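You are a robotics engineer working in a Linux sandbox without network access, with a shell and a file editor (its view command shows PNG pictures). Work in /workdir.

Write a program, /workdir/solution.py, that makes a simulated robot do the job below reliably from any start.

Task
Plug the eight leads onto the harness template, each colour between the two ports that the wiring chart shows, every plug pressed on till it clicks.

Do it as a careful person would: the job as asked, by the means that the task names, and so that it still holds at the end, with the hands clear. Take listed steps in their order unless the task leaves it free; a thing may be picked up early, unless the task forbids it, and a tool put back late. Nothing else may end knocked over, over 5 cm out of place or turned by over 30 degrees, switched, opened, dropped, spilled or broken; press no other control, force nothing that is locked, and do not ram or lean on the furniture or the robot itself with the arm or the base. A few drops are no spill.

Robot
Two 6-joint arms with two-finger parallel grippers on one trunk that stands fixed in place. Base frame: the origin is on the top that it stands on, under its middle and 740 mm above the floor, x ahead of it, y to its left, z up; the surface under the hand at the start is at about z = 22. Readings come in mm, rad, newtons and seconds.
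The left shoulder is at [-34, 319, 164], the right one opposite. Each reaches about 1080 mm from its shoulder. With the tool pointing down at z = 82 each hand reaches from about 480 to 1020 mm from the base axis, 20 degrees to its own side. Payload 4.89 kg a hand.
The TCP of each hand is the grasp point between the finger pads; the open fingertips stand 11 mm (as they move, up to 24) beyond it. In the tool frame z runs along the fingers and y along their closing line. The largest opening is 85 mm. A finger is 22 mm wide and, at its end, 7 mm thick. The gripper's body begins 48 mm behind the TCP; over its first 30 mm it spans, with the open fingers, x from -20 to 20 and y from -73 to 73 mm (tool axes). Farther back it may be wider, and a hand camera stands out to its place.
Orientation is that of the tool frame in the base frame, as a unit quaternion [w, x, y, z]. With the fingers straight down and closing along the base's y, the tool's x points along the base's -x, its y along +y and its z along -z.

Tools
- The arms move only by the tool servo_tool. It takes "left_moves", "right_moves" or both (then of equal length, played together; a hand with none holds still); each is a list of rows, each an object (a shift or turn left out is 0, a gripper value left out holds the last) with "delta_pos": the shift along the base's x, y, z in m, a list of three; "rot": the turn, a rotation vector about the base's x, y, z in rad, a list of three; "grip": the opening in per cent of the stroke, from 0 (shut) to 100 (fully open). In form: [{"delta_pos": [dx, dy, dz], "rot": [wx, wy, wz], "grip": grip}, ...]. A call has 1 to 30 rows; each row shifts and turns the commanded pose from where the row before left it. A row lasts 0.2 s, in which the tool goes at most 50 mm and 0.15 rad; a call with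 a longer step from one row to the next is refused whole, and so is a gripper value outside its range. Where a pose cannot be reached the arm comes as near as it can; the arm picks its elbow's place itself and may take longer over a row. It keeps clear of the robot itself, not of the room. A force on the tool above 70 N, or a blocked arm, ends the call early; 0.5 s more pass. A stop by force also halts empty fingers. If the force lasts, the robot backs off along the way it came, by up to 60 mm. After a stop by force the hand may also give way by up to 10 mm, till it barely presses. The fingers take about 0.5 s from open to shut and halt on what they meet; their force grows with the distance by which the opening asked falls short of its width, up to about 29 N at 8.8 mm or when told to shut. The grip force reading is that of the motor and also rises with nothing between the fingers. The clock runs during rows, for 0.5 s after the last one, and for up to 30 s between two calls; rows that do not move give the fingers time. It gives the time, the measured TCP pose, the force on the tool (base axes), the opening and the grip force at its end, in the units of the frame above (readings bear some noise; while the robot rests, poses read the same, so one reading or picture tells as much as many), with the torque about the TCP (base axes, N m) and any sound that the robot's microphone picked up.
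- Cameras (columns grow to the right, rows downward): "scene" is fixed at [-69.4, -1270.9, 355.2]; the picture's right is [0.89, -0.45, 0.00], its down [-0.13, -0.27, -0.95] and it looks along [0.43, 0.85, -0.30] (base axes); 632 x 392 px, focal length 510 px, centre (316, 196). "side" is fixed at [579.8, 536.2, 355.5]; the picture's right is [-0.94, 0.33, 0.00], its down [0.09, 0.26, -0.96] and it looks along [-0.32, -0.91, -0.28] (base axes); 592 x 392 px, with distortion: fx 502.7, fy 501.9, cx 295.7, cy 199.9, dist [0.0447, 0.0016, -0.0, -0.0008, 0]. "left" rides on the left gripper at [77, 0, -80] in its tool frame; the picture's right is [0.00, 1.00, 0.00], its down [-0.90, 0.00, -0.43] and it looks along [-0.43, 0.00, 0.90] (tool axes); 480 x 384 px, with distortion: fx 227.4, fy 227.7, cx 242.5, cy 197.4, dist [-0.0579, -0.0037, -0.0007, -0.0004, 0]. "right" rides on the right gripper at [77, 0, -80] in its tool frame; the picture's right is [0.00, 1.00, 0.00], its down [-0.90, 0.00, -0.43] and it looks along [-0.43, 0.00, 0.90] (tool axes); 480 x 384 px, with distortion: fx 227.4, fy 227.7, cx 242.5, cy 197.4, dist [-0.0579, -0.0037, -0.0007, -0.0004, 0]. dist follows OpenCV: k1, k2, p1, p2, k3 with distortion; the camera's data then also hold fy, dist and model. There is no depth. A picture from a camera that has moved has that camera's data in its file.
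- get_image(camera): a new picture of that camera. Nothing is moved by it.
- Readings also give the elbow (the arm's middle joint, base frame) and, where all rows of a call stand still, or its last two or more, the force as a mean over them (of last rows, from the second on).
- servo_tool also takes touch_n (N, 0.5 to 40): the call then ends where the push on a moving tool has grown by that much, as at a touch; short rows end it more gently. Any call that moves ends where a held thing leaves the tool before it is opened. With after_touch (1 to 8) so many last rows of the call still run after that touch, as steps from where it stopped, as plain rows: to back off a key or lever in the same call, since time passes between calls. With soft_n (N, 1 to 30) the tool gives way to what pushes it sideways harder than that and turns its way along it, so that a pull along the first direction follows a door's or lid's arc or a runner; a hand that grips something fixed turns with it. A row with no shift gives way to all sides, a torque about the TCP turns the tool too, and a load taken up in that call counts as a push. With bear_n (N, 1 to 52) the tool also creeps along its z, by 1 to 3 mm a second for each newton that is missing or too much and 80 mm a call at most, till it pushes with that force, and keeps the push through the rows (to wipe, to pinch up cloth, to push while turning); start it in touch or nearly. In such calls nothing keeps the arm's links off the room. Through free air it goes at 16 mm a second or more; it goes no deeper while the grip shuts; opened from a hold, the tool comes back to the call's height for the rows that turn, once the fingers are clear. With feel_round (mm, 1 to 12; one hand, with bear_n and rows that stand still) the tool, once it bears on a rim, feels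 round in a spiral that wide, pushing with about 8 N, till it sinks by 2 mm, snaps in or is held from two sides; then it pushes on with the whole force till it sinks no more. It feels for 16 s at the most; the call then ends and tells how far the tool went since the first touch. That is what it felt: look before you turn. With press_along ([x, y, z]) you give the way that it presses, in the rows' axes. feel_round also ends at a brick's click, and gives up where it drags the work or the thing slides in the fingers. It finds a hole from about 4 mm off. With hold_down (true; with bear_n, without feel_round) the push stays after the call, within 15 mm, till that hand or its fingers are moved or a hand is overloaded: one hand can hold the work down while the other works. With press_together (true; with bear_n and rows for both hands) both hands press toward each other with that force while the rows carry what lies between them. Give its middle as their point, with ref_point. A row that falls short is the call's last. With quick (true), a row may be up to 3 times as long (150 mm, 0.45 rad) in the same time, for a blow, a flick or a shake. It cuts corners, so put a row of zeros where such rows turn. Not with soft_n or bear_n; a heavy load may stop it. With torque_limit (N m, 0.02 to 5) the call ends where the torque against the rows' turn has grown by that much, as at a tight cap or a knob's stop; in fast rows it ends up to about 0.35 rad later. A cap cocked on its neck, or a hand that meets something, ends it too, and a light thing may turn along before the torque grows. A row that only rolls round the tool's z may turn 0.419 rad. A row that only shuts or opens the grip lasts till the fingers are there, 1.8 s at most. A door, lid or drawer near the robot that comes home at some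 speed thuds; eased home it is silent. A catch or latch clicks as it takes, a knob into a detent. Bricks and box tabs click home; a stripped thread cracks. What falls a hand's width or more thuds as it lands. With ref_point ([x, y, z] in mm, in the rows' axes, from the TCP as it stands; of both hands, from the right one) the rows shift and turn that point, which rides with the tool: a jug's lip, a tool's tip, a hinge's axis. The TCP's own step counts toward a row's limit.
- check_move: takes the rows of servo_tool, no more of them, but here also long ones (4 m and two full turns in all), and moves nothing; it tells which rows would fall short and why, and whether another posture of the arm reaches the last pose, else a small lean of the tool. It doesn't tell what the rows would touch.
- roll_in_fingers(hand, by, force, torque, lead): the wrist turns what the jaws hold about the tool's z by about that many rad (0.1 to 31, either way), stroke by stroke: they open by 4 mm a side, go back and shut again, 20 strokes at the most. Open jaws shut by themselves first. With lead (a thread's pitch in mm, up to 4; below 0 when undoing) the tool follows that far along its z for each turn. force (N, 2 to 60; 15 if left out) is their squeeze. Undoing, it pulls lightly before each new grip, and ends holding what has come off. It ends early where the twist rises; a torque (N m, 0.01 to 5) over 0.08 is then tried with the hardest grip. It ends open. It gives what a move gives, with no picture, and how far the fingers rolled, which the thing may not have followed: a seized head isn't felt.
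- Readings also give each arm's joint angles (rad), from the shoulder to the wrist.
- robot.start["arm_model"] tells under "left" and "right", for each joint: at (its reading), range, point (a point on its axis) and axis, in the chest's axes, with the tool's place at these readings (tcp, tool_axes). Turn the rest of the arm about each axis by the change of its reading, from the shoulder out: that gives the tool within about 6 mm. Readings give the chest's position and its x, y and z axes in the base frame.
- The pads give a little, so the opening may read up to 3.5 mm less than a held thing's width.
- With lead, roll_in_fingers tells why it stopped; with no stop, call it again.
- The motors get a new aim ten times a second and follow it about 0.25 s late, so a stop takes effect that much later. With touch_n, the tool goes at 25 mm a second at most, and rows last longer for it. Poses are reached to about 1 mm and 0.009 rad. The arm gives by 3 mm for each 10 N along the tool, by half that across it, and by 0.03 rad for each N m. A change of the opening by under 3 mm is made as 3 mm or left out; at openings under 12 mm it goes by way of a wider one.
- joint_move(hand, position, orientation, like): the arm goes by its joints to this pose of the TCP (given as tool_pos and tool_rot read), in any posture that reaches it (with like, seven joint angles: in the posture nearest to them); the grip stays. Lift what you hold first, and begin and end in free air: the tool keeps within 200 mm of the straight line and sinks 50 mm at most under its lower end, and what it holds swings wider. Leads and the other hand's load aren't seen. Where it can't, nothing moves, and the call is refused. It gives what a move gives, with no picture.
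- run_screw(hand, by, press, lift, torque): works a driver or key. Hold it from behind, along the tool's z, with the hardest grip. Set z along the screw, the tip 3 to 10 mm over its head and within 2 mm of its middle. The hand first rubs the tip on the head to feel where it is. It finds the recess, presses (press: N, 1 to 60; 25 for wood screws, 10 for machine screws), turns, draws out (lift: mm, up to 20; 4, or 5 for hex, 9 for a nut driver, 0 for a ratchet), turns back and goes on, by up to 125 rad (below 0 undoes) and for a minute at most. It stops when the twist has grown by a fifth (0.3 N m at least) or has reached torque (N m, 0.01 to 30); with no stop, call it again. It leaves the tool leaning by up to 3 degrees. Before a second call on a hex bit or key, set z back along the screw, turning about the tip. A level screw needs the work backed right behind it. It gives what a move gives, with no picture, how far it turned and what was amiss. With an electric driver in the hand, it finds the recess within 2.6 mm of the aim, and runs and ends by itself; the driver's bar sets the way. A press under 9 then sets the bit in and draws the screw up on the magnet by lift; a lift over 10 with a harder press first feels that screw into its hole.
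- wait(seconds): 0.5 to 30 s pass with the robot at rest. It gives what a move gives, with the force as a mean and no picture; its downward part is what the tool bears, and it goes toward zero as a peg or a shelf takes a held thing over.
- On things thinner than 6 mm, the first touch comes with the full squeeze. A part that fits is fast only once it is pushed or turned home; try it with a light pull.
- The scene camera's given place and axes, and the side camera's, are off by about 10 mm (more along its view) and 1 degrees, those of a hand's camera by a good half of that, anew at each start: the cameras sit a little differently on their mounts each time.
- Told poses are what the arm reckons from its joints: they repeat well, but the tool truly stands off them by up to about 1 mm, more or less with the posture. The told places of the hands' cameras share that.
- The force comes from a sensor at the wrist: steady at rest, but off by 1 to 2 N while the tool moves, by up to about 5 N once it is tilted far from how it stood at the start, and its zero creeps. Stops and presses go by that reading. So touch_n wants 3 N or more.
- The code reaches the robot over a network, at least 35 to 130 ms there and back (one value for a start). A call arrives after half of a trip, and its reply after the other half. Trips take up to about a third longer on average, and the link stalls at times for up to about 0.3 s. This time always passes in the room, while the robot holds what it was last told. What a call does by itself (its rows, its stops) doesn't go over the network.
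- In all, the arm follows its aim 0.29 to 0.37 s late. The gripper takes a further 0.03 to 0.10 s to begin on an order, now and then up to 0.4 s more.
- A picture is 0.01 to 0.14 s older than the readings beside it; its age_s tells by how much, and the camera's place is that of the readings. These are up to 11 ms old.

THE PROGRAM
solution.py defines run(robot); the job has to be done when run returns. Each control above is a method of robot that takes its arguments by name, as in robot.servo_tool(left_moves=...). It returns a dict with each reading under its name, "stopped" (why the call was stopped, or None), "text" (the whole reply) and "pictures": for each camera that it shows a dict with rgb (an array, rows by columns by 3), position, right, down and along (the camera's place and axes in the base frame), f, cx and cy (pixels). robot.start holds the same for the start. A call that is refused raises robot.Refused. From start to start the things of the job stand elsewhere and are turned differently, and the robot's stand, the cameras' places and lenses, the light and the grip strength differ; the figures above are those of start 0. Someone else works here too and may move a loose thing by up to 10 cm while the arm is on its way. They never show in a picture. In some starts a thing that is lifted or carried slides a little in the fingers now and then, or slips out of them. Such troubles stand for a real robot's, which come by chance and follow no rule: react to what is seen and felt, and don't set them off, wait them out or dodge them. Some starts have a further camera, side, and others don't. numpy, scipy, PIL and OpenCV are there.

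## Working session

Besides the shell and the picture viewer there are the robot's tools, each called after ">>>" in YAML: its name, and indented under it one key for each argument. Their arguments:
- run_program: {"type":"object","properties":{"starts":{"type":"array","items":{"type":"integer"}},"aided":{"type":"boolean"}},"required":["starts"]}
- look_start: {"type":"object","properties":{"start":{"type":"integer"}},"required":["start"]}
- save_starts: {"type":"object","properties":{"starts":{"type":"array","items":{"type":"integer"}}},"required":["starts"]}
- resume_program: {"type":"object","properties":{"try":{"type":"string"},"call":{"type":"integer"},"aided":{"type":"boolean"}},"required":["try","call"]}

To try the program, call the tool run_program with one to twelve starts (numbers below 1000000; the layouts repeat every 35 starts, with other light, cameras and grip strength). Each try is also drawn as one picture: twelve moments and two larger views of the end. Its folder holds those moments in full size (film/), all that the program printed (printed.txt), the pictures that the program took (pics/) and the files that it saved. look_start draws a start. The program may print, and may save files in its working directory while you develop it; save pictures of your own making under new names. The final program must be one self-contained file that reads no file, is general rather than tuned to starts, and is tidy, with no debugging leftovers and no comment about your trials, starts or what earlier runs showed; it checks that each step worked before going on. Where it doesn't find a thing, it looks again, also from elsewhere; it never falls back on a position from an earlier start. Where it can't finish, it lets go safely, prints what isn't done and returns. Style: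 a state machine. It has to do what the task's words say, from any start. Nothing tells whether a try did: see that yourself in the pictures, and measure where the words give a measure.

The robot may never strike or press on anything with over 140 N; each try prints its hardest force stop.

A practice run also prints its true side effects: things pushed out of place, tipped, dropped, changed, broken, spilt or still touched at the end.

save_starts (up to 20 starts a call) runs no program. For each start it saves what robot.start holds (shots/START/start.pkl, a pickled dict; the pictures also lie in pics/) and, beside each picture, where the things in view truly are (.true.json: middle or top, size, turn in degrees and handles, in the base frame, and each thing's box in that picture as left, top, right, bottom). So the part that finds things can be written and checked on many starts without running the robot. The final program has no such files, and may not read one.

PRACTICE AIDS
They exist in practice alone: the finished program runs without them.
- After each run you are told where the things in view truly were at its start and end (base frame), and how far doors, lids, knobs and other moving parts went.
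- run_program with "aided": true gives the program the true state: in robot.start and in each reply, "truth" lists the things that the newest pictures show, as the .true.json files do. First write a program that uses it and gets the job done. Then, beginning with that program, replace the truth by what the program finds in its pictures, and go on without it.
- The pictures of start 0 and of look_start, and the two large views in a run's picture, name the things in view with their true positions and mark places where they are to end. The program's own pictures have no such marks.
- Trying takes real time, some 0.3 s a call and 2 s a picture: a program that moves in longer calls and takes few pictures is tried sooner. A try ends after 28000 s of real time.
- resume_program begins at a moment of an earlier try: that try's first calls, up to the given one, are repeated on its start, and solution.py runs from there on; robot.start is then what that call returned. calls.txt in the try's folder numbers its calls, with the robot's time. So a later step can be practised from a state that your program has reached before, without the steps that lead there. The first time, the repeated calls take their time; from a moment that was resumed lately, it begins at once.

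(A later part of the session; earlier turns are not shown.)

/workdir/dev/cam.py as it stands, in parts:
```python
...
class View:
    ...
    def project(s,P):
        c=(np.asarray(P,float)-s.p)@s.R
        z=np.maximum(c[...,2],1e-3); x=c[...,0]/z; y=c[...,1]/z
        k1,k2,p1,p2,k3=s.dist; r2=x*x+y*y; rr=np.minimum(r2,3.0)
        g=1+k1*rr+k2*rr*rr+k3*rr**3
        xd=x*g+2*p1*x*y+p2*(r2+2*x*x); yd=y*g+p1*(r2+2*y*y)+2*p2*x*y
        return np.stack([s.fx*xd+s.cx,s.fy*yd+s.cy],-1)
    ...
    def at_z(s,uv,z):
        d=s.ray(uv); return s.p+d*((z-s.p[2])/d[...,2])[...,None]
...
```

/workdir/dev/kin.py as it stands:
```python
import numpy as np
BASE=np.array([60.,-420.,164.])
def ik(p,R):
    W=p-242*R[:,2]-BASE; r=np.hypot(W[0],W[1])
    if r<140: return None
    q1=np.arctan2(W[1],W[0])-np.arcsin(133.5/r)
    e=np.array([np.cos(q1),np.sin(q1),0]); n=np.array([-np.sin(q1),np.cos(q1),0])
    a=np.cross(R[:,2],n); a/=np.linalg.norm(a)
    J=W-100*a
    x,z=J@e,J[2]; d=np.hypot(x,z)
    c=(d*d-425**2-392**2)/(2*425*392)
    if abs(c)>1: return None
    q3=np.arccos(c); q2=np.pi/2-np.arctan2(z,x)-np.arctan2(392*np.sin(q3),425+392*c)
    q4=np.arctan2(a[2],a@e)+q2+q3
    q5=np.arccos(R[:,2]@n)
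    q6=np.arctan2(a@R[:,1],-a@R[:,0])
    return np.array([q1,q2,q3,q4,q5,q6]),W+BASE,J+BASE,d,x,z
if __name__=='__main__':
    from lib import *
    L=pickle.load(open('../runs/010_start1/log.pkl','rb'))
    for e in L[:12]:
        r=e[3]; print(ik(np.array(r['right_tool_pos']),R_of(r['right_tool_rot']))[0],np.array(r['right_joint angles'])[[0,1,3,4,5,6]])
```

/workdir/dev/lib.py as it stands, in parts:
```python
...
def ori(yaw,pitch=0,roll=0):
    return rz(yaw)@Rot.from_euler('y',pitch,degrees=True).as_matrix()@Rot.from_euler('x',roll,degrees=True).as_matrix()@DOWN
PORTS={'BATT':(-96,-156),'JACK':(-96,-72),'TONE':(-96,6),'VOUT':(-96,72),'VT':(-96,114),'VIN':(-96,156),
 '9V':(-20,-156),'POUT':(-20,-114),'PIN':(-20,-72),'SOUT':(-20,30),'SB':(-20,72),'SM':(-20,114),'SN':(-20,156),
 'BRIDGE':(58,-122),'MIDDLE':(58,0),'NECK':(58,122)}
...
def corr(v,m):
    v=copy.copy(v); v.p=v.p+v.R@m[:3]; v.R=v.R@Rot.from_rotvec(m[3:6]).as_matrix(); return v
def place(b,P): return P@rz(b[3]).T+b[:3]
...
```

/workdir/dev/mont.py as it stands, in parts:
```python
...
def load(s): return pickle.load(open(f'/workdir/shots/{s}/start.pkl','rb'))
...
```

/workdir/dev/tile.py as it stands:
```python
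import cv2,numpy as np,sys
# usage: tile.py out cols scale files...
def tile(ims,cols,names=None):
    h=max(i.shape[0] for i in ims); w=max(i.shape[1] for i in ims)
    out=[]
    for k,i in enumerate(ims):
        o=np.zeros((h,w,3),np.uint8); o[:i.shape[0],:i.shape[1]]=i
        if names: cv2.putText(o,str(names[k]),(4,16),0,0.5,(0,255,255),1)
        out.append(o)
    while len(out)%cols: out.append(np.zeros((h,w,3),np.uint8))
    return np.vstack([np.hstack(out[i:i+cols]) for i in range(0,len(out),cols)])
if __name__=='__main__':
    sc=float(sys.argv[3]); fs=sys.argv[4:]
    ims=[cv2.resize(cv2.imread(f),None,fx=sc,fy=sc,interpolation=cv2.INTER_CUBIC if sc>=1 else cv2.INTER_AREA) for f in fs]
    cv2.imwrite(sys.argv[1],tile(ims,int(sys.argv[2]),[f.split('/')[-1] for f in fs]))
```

```bash
cd /workdir/dev; cat > cm.py <<'E'
from lib import *
from kin import ik
import collections,re
D=sum([pickle.load(open(f'../runs/011_start{s}/cm.pkl','rb')) for s in (0,4,5,7)],[])
c=collections.Counter(re.sub(r'[-\d.]+','#',t)[:230] for *_,t in D)
for k,v in c.most_common(8): print(v,repr(k))
rows=[]
for p,yaw,pitch,t in D:
    k=ik(p,ori(yaw,pitch)); ok='every row' in t
    rows.append((k[3],k[4],k[5],np.hypot(p[0]-60,p[1]+420),p[2],pitch,np.degrees(k[0][5]),k[0][1],k[0][3],k[0][4],ok,t))
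rows.sort(key=lambda r:r[0])
for lo in range(100,340,15):
    r=[x[10] for x in rows if lo<=x[0]<lo+15]; print(lo,len(r),sum(r))
for r in rows:
    if r[0]>165 and not r[10]: print(np.array(r[:10]).round(1),re.findall(r'row \d[^;.]*',r[11])[:1])
E
python cm.py | cut -c1-250 | head -90
```

```text
375 'every row is in reach'
165 "right hand would fall short: row # (row #: the arm would meet the robot's body; short by # mm and # rad; no clear posture reaches the last pose from here; it does with the tool turned by [#, #, #] rad about the base axes)"
34 "right hand would fall short: row # (row #: the arm would meet the robot's body; short by # mm and # rad; no clear posture reaches the last pose from here)"
29 "right hand would fall short: row # (row #: the arm would meet the robot's body; short by # mm and # rad; another posture of the arm reaches the last pose)"
100 35 0
115 18 0
130 42 0
145 32 10
160 45 30
175 49 29
190 35 22
205 44 33
220 38 32
235 34 30
250 35 35
265 44 34
280 47 42
295 40 32
310 37 35
325 11 11
[166.4 115.5 119.8 179.6  25.   30.   10.4  -0.4   1.8   1.5] ["row 4 (row 4: the arm would meet the robot's body"]
[167.5  44.7 161.4 286.7 110.   45.   51.3  -0.9   1.4   0.9] ["row 4 (row 4: the arm would meet the robot's body"]
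[167.9  30.8 165.  111.4 110.  -30.  100.9  -1.    1.7   2.1] ["row 4 (row 4: the arm would meet the robot's body"]
[169.1  76.8 150.6 173.1  55.   15.   -0.4  -0.7   1.8   1.6] ["row 4 (row 4: the arm would meet the robot's body"]
[169.6 120.9 119.  135.3  25.   30.  -14.6  -0.4   1.8   1.7] ["row 4 (row 4: the arm would meet the robot's body"]
[171.7 157.7  68.1 178.8  25.   60.    6.3  -0.    1.7   1.4] ["row 4 (row 4: the arm would meet the robot's body"]
[172.1  84.1 150.2 159.   55.   30.    7.   -0.7   1.5   1.5] ["row 4 (row 4: the arm would meet the robot's body"]
[173.2 107.9 135.5 130.1  55.  -30.  134.3  -0.5   1.9   2. ] ["row 4 (row 4: the arm would meet the robot's body"]
[173.5  95.5 144.9 222.8 200.   60.  -98.1  -0.6   2.3   2.6] ["row 4 (row 4: the arm would meet the robot's body"]
[173.6   1.3 173.6 226.2 110.   15.  103.8  -1.2   1.6   1.3] ["row 4 (row 4: the arm would meet the robot's body"]
[175.3  89.8 150.6 147.6  55.   30.    1.3  -0.6   1.6   1.6] ["row 4 (row 4: the arm would meet the robot's body"]
[ 178.9  178.7   -7.7  310.2   55.    60.  -103.2    0.4    3.3    2.6] ["row 4 (row 4: the arm would meet the robot's body"]
[179.6 169.4  59.7 288.2 110.   60.  -94.9   0.1   2.8   2.6] ["row 4 (row 4: the arm would meet the robot's body"]
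[179.6  97.9 150.6 186.   55.   15.   -2.   -0.6   1.8   1.6] ["row 4 (row 4: the arm would meet the robot's body"]
[179.8  99.  150.1 180.4  55.   15.  -11.8  -0.6   1.9   1.6] ["row 4 (row 4: the arm would meet the robot's body"]
[179.9 131.4 122.9 256.2  55.   45.   30.7  -0.4   1.7   1.1] ["row 4 (row 4: the arm would meet the robot's body"]
[180.5  99.6 150.6 148.6  55.   30.    0.   -0.6   1.6   1.6] ["row 4 (row 4: the arm would meet the robot's body"]
[182.3  57.6 172.9 120.5 110.   30.  -69.7  -0.9   1.7   2.1] ["row 4 (row 4: the arm would meet the robot's body"]
[184.  101.3 153.6 153.3 110.   60.    1.1  -0.6   1.1   1.5] ["row 4 (row 4: the arm would meet the robot's body"]
[184.6  68.9 171.2 135.5 110.   30.  -71.7  -0.8   1.7   2.1] ["row 4 (row 4: the arm would meet the robot's body"]
[185.   22.8 183.6 244.8 110.   30.   55.9  -1.    1.4   1.1] ["row 4 (row 4: the arm would meet the robot's body"]
[185.5 110.6 148.9 128.3  55.   30.  -14.7  -0.5   1.7   1.7] ["row 4 (row 4: the arm would meet the robot's body"]
[186.8  20.8 185.6 222.  110.   15.   76.8  -1.1   1.6   1.3] ["row 4 (row 4: the arm would meet the robot's body"]
[188.4  12.8 188.  174.8 110.    0.  120.   -1.1   1.6   1.6] ["row 4 (row 4: the arm would meet the robot's body"]
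[188.6  14.4 188.  175.8 110.    0.  -48.4  -1.1   1.6   1.6] ["row 4 (row 4: the arm would meet the robot's body"]
[188.9  18.9 188.  178.8 110.    0.   67.1  -1.1   1.6   1.6] ["row 4 (row 4: the arm would meet the robot's body"]
[189.4 182.6  50.6 147.5  25.   60.  -37.6   0.1   2.1   2.4] ["row 4 (row 4: the arm would meet the robot's body"]
[189.5  24.1 188.  182.3 110.    0.  112.3  -1.    1.6   1.6] ["row 4 (row 4: the arm would meet the robot's body"]
[189.6 -25.  188.  153.1 110.    0.   29.7  -1.3   1.4   1.6] ["row 4 (row 4: the arm would meet the robot's body"]
[190.   27.2 188.  184.4 110.    0.   77.5  -1.    1.7   1.6] ["row 4 (row 4: the arm would meet the robot's body"]
[190.   27.6 188.  184.7 110.    0.  122.7  -1.    1.7   1.6] ["row 4 (row 4: the arm would meet the robot's body"]
[191.5 -36.2 188.  148.  110.    0.   37.7  -1.4   1.3   1.6] ["row 4 (row 4: the arm would meet the robot's body"]
[191.5 -36.4 188.  147.9 110.    0.  -74.8  -1.4   1.3   1.6] ["row 4 (row 4: the arm would meet the robot's body"]
[191.7  42.3 186.9 230.8 110.   15.   73.9  -0.9   1.7   1.3] ["row 4 (row 4: the arm would meet the robot's body"]
[192.4 161.5 104.6 216.7 110.   60.  -64.2  -0.2   2.1   2.6] ["row 4 (row 4: the arm would meet the robot's body"]
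[194.5 126.2 148.  135.5  55.   30.  -18.5  -0.5   1.7   1.8] ["row 4 (row 4: the arm would meet the robot's body"]
[195.1  52.2 188.  202.4 110.    0.   12.8  -0.9   1.8   1.6] ["row 4 (row 4: the arm would meet the robot's body"]
[195.6 126.2 149.4 189.1  55.   30.   12.2  -0.5   1.7   1.4] ["row 4 (row 4: the arm would meet the robot's body"]
[ 197.1   59.1  188.   207.7  110.     0.  -103.6   -0.9    1.8    1.6] ["row 4 (row 4: the arm would meet the robot's body"]
[198.   63.1 187.7 123.7 110.   45.   -3.6  -0.8   1.    1.6] ["row 4 (row 4: the arm would meet the robot's body"]
[198.4  28.7 196.4 211.8 110.   30.   35.4  -1.    1.2   1.2] ["row 4 (row 4: the arm would meet the robot's body"]
[202.3 136.2 149.7 191.3  55.   30.   10.9  -0.4   1.7   1.5] ["row 4 (row 4: the arm would meet the robot's body"]
[202.8 177.7  97.7 194.9  55.   60.    8.4  -0.1   1.5   1.3] ["row 4 (row 4: the arm would meet the robot's body"]
[205.7 -15.4 205.1 147.7 110.   15.   11.4  -1.2   1.1   1.5] ["row 4 (row 4: the arm would meet the robot's body"]
[206.3 142.  149.6 195.6  55.   30.   11.4  -0.4   1.7   1.5] ["row 4 (row 4: the arm would meet the robot's body"]
[207.1  52.6 200.3 197.8 110.   30.   26.7  -0.9   1.3   1.3] ["row 4 (row 4: the arm would meet the robot's body"]
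[207.1  44.7 202.3 134.6 110.   15.  -29.6  -0.9   1.5   1.7] ["row 4 (row 4: the arm would meet the robot's body"]
[207.9  35.4 204.9 165.4 110.   15.   14.   -1.    1.4   1.5] ["row 4 (row 4: the arm would meet the robot's body"]
[ 210.3  170.7  122.8  316.9  200.    60.  -113.3   -0.2    2.8    2.6] ["row 4 (row 4: the arm would meet the robot's body"]
[211.  149.5 148.9 254.5 110.   60.   19.   -0.4   1.3   1.1] ["row 4 (row 4: the arm would meet the robot's body"]
[213.7  59.6 205.2 154.4 110.   15.  -10.3  -0.9   1.5   1.6] ["row 4 (row 4: the arm would meet the robot's body"]
[214.6  61.6 205.6 166.1 110.   15.    2.1  -0.9   1.5   1.6] ["row 4 (row 4: the arm would meet the robot's body"]
[216.1 192.5  98.2 176.8  55.   60.    5.5  -0.1   1.5   1.4] ["row 4 (row 4: the arm would meet the robot's body"]
[219.4 175.1 132.2 184.2  55.   45.    7.9  -0.2   1.6   1.4] ["row 4 (row 4: the arm would meet the robot's body"]
[220.3 103.3 194.5 118.4 110.   30.  -38.9  -0.7   1.5   1.9] ["row 4 (row 4: the arm would meet the robot's body"]
[229.7 173.5 150.5 238.2 110.   60.   15.3  -0.3   1.3   1.1] ["row 4 (row 4: the arm would meet the robot's body"]
[231.6 123.6 195.9 134.7 110.  -30.  143.7  -0.6   1.6   1.9] ["row 4 (row 4: the arm would meet the robot's body"]
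[231.9 111.8 203.2 125.7 110.   30.  -17.8  -0.6   1.4   1.7] ["row 4 (row 4: the arm would meet the robot's body"]
[234.1 212.3  98.6 154.7  55.   60.    1.6  -0.    1.5   1.5] ["row 4 (row 4: the arm would meet the robot's body"]
[234.7 141.4 187.4 166.4 110.   45.    6.5  -0.5   1.3   1.5] ["row 4 (row 4: the arm would meet the robot's body"]
[ 238.7  128.   201.5  216.7  110.   -30.  -156.6   -0.6    1.5    1.3] ["row 4 (row 4: the arm would meet the robot's body"]
[240.  149.4 187.8 143.6 110.   45.    0.3  -0.5   1.3   1.6] ["row 4 (row 4: the arm would meet the robot's body"]
[243.2  43.3 239.3 259.4 200.   60.   18.1  -1.    0.6   1.1] ["row 4 (row 4: the arm would meet the robot's body"]
[246.4 225.8  98.6 150.7  55.   60.    0.3   0.    1.5   1.6] ["row 4 (row 4: the arm would meet the robot's body"]
[265.3   5.7 265.3 254.5 200.   30.   66.8  -1.1   1.2   1.1] ["row 4 (row 4: the arm would meet the robot's body"]
[267.8 219.4 153.6 154.3 110.   60.    1.2  -0.2   1.3   1.5] ["row 4 (row 4: the arm would meet the robot's body"]
[270.2 127.8 238.1 260.  200.   60.   20.6  -0.6   0.9   1. ] ["row 4 (row 4: the arm would meet the robot's body"]
[276.7 -22.2 275.8 219.6 200.   45.   13.7  -1.2   0.5   1.3] ["row 4 (row 4: the arm would meet the robot's body"]
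[277.8  -1.9 277.8 159.7 200.   45.   -2.5  -1.1   0.5   1.6] ["row 4 (row 4: the arm would meet the robot's body"]
[ 278.     1.   278.   167.4  200.     0.  -114.7   -1.1    1.3    1.6] ["row 4 (row 4: the arm would meet the robot's body"]
```

```bash
cd /workdir/dev; cat > cm2.py <<'E'
from lib import *
from kin import ik,BASE
D=sum([pickle.load(open(f'../runs/011_start{s}/cm.pkl','rb')) for s in (0,4,5,7)],[])
def seg(P,a,b):
    t=np.clip((P-a)@(b-a)/((b-a)@(b-a)),0,1); return np.linalg.norm(P-a-t[:,None]*(b-a),axis=1)
F=[];Y=[];info=[]
for p,yaw,pitch,t in D:
    R=ori(yaw,pitch); q,W,J,d,x,z=ik(p,R)
    n=np.array([-np.sin(q[0]),np.cos(q[0]),0]); e=np.array([n[1],-n[0],0])
    up=e*np.sin(q[1])+np.array([0,0,np.cos(q[1])])
    S=BASE+138*n; E=S+425*up
    arms=[(BASE*[1,1,0],BASE),(BASE,S),(S,E),(E-131*n,J-127*n)]
    T=lambda L:np.array(L,float)@R.T+p
    parts=[T([[0,0,z] for z in (-90,-130,-170,-205)]),T([[0,s*y,z] for s in(-1,1) for y,z in((48,0),(60,-35),(60,-65))]),T([[82,0,-91]]),W[None],np.array([J,J-60*n,J-127*n])]
    rr=[42,15,22,45,50]; ra=[62,60,55,42]
    F.append([[seg(P,*a).min()-r-r2 if not(k==3 and i>=3) else 999 for k,(a,r2) in enumerate(zip(arms,ra))] for i,(P,r) in enumerate(zip(parts,rr))]); Y.append('every row' in t); info.append((p,yaw,pitch,q))
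F=np.array(F);Y=np.array(Y)
print('min clearance among ok (part x arm)\n',F[Y].min(0))
print('2nd pct\n',np.percentile(F[Y],2,axis=0))
th=F[Y].min(0)
m=(F-th).reshape(len(F),-1)
bad=np.where(~Y&(m.min(1)>0))[0]
print(len(bad),(~Y).sum())
for i in bad: print(m[i].min().round(1),np.unravel_index(m[i].argmin(),th.shape),info[i][0],round(info[i][1]),info[i][2],info[i][3])
E
python cm2.py | cut -c1-200 | head -60
```

```text
min clearance among ok (part x arm)
 [[ 67.82  47.4   52.4   35.06]
 [ 24.17  16.74  26.16  40.35]
 [ 17.48   2.65  22.66   5.85]
 [141.03 104.04 106.27 999.  ]
 [ 37.59  39.44  32.81 999.  ]]
2nd pct
 [[ 90.51  66.17  71.9   42.91]
 [ 56.    38.74  44.5   69.65]
 [ 61.75  35.62  50.68  17.44]
 [162.73 129.38 131.01 999.  ]
 [ 46.6   48.47  41.22 999.  ]]
0 228
```

```bash
cd /workdir/dev; cat > crops.py <<'E'
from lib import *
from tile import tile
C=pickle.load(open('cal010.pkl','rb'))
ims=[];nm=[]
for s,(b,m) in C.items():
    L=pickle.load(open(f'../runs/010_start{s}/log.pkl','rb'))
    for e in L[12:]:
        v=corr(View(e[2]),m)
        ts=[t for t in e[4] if 'plug' in t['name'] and t['tilt']>5]
        t=min(ts,key=lambda t:np.hypot(*(np.array(t['centre'][:2])-v.p[:2]-[10,0])))
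        u=v.project(np.array(t['centre'])); 
        im=cv2.getRectSubPix(v.rgb,(56,56),tuple(map(float,u)))
        ims.append(cv2.resize(im[...,::-1],None,fx=4,fy=4,interpolation=cv2.INTER_CUBIC)); nm.append(f"{s} {t['name'][:3]} {t['tilt']} {t['yaw']}")
print(t)
cv2.imwrite('a.png',tile(ims,8,nm))
E
python crops.py
```

```text
{'name': 'yellow plug', 'centre': [399.0, -761.0, 8.0], 'size': [22.0, 16.0, 20.0], 'yaw': -173.0, 'tilt': 90, 'foot_top_z': [-2.0, 17.0]}
```

View /workdir/dev/a.png

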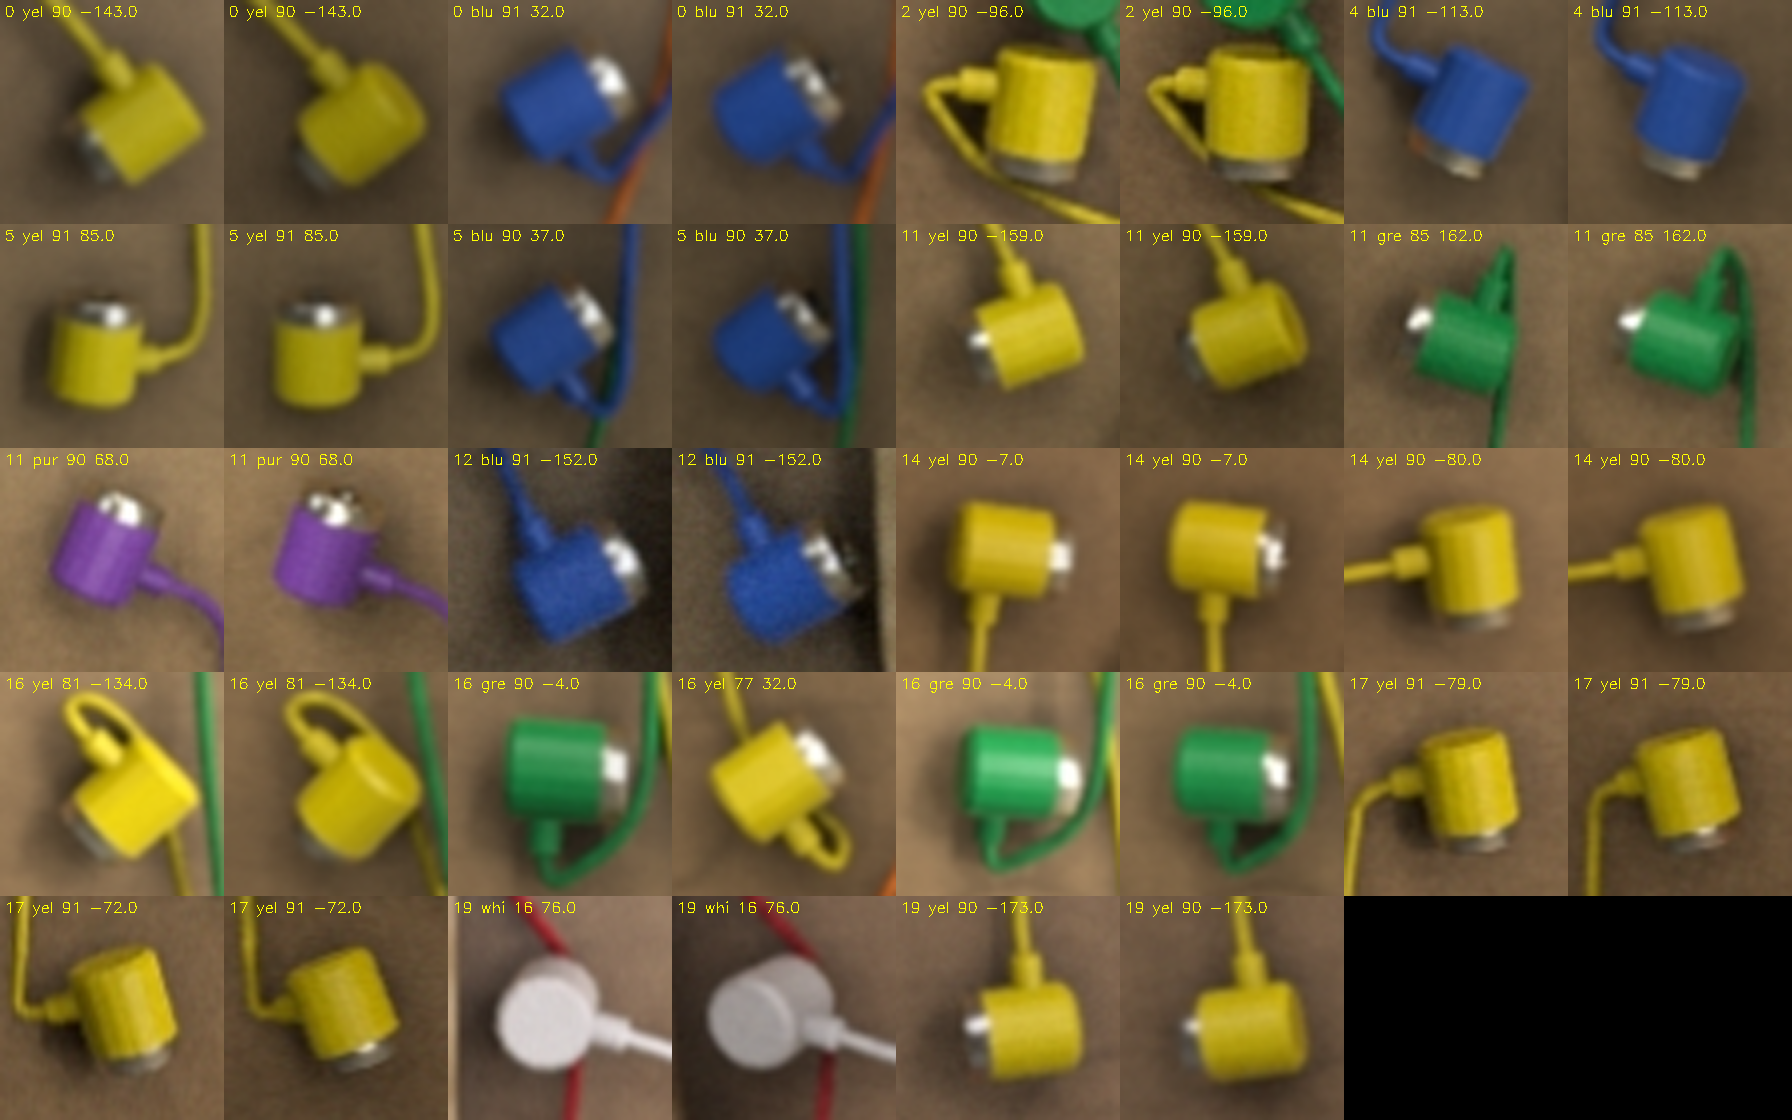

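```bash
cd /workdir/dev; cat > col.py <<'E'
from lib import *
from tile import tile
C=pickle.load(open('cal010.pkl','rb'))
ims=[]
for s,(b,m) in C.items():
    L=pickle.load(open(f'../runs/010_start{s}/log.pkl','rb'))
    cv=np.zeros((480,480,3),np.uint8)+40
    tb=[]
    for i in (6,7,9,10):
        im=L[i][2]['rgb'].astype(np.float32); v=corr(View(L[i][2]),m)
        yy,xx=np.mgrid[:230,:480]; P=v.at_z(np.stack([xx,yy],-1),0)
        ok=(P[...,0]>100)&(P[...,0]<520)&(((P[...,1]>-830)&(P[...,1]<-590))|((P[...,1]>-180)&(P[...,1]<45)))
        T=np.median(im[:230][ok],0); tb.append(T)
        x=cv2.GaussianBlur(im,(0,0),.8)[:230][ok]/T*[150,120,92]
        n=x/x.sum(1,keepdims=True)
        a=(n[:,0]-n[:,2])*350+190; c=(n[:,1]-1/3)*600+240
        cv[np.clip(479-c,0,479).astype(int),np.clip(a,0,479).astype(int)]=np.clip(x,0,255)[:,::-1]
    v=corr(View(L[1][2]),m); d=[v.project(place(b,np.array([u+6*np.cos(a),w+6*np.sin(a),4]))) for u,w in PORTS.values() for a in range(6)]
    W=np.median([L[1][2]['rgb'][int(p[1]+.5),int(p[0]+.5)] for p in d],0)
    print(s,np.array(tb).round().tolist(),W,(np.mean(tb,0)/W/(np.mean(tb,0)/W)[1]))
    cv2.line(cv,(190,0),(190,479),(90,90,90)); cv2.line(cv,(0,239),(479,239),(90,90,90))
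    ims.append(cv)
cv2.imwrite('a.png',tile(ims,4,list(C)))
E
python col.py
```

```text
0 [[156.0, 134.0, 104.0], [157.0, 135.0, 106.0], [110.0, 92.0, 70.0], [108.0, 91.0, 68.0]] [171. 170. 158.] [1.17 1.   0.83]
1 [[190.0, 152.0, 109.0], [170.0, 136.0, 98.0], [143.0, 111.0, 77.0], [132.0, 103.0, 72.0]] [177.  165.5 144. ] [1.18 1.   0.82]
2 [[158.0, 130.0, 97.0], [160.0, 130.0, 99.0], [136.0, 109.0, 79.0], [131.0, 105.0, 77.0]] [196.  188.5 173.5] [1.19 1.   0.81]
4 [[147.0, 123.0, 93.0], [140.0, 117.0, 88.0], [129.0, 105.0, 75.0], [115.0, 95.0, 69.0]] [159. 165. 145.] [1.25 1.   0.84]
5 [[163.0, 141.0, 108.0], [158.0, 137.0, 105.0], [114.0, 95.0, 69.0], [103.0, 87.0, 63.0]] [179. 178. 161.] [1.16 1.   0.83]
7 [[200.0, 165.0, 126.0], [177.0, 146.0, 111.0], [158.0, 126.0, 90.0], [126.0, 100.0, 71.0]] [233.  224.5 204. ] [1.19 1.   0.82]
11 [[142.0, 117.0, 84.0], [147.0, 120.0, 88.0], [123.0, 100.0, 70.0], [129.0, 105.0, 74.0]] [195.5 189.  164. ] [1.18 1.   0.82]
12 [[146.0, 127.0, 101.0], [148.0, 128.0, 103.0], [110.0, 93.0, 72.0], [100.0, 85.0, 66.0]] [179.  180.5 175.5] [1.17 1.   0.81]
14 [[163.0, 130.0, 94.0], [170.0, 136.0, 98.0], [128.0, 98.0, 67.0], [119.0, 92.0, 63.0]] [185. 173. 153.] [1.19 1.   0.8 ]
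16 [[217.0, 182.0, 140.0], [216.0, 182.0, 140.0], [173.0, 142.0, 103.0], [154.0, 124.0, 90.0]] [226.  219.5 201. ] [1.17 1.   0.82]
17 [[167.0, 136.0, 100.0], [171.0, 138.0, 103.0], [129.0, 101.0, 71.0], [110.0, 86.0, 60.0]] [182.5 172.5 155.5] [1.18 1.   0.8 ]
19 [[151.0, 124.0, 101.0], [162.0, 133.0, 109.0], [128.0, 102.0, 80.0], [115.0, 92.0, 73.0]] [195.5 184.5 182. ] [1.16 1.   0.82]
```

View /workdir/dev/a.png

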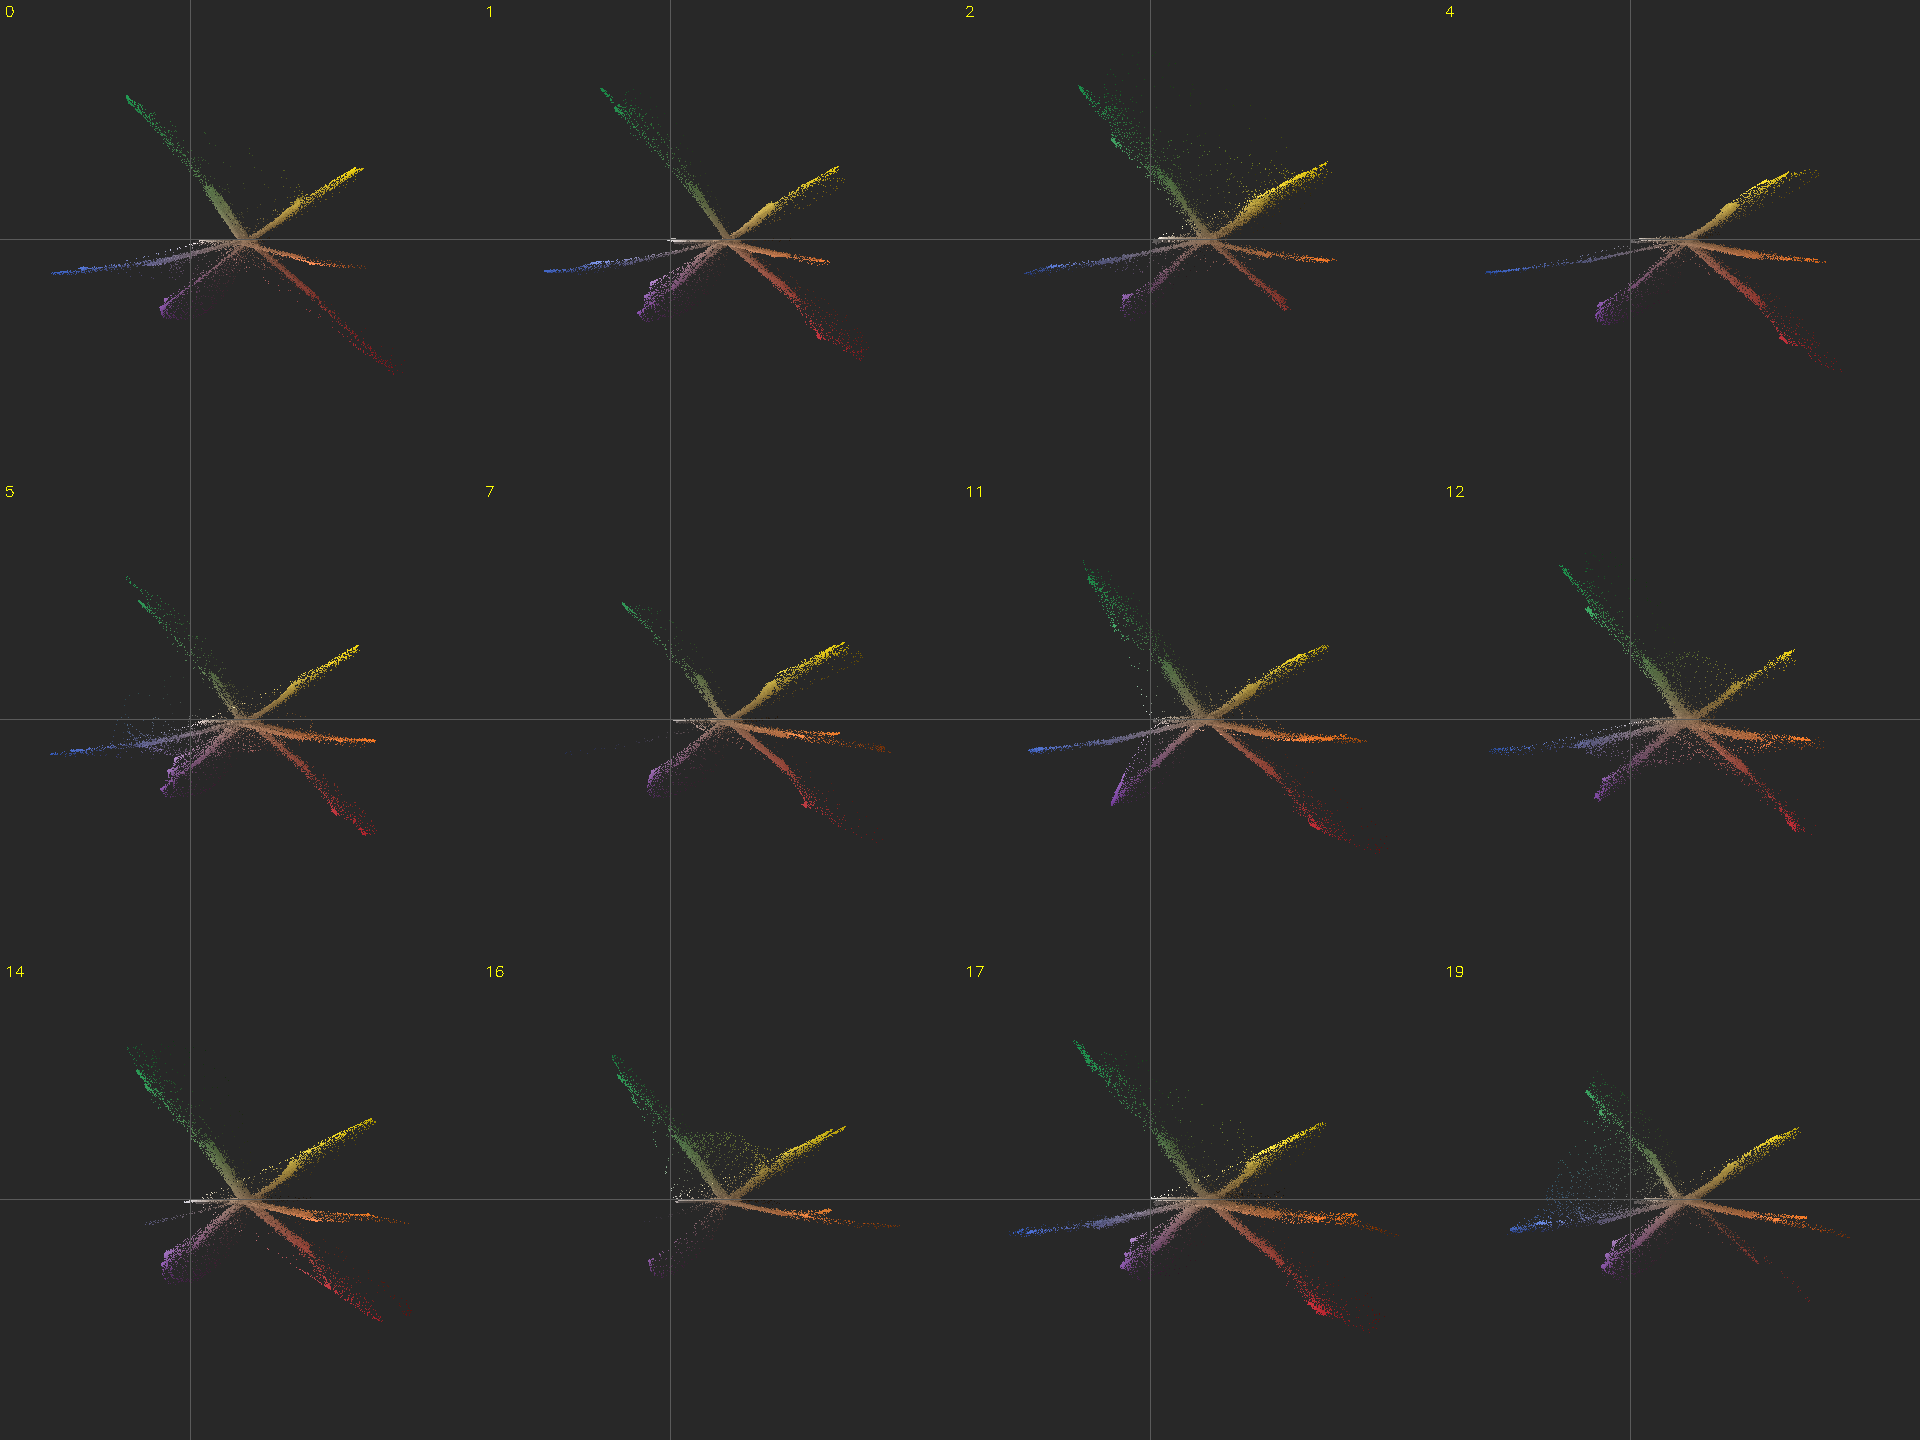

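```bash
cd /workdir/dev; df -h /workdir | tail -1; cat > crops2.py <<'E'
from lib import *
from tile import tile
ims=[];nm=[]
for s in (0,2,5,12,16,19):
    L=pickle.load(open(f'../runs/010_start{s}/log.pkl','rb'))
    im=L[6][2]['rgb'][70:340,130:400].astype(np.float32)
    T=np.median(im.reshape(-1,3),0); x=cv2.GaussianBlur(im,(0,0),.7)/T*[150,120,92]; n=x/x.sum(-1,keepdims=True)
    a=(0.16-(n[...,0]-n[...,2]))/0.16; lum=x.sum(-1)/362
    ims+=[cv2.resize(im[...,::-1].astype(np.uint8),None,fx=1.7,fy=1.7,interpolation=cv2.INTER_CUBIC),cv2.resize(cv2.applyColorMap(np.clip((a+.5)*128,0,255).astype(np.uint8),cv2.COLORMAP_TURBO),None,fx=1.7,fy=1.7,interpolation=cv2.INTER_CUBIC)]; nm+=[s,'neutral']
cv2.imwrite('a.png',tile(ims,4,nm))
E
python crops2.py
```

```text
/dev/vda        252G  1.8G   80G   3% /
```

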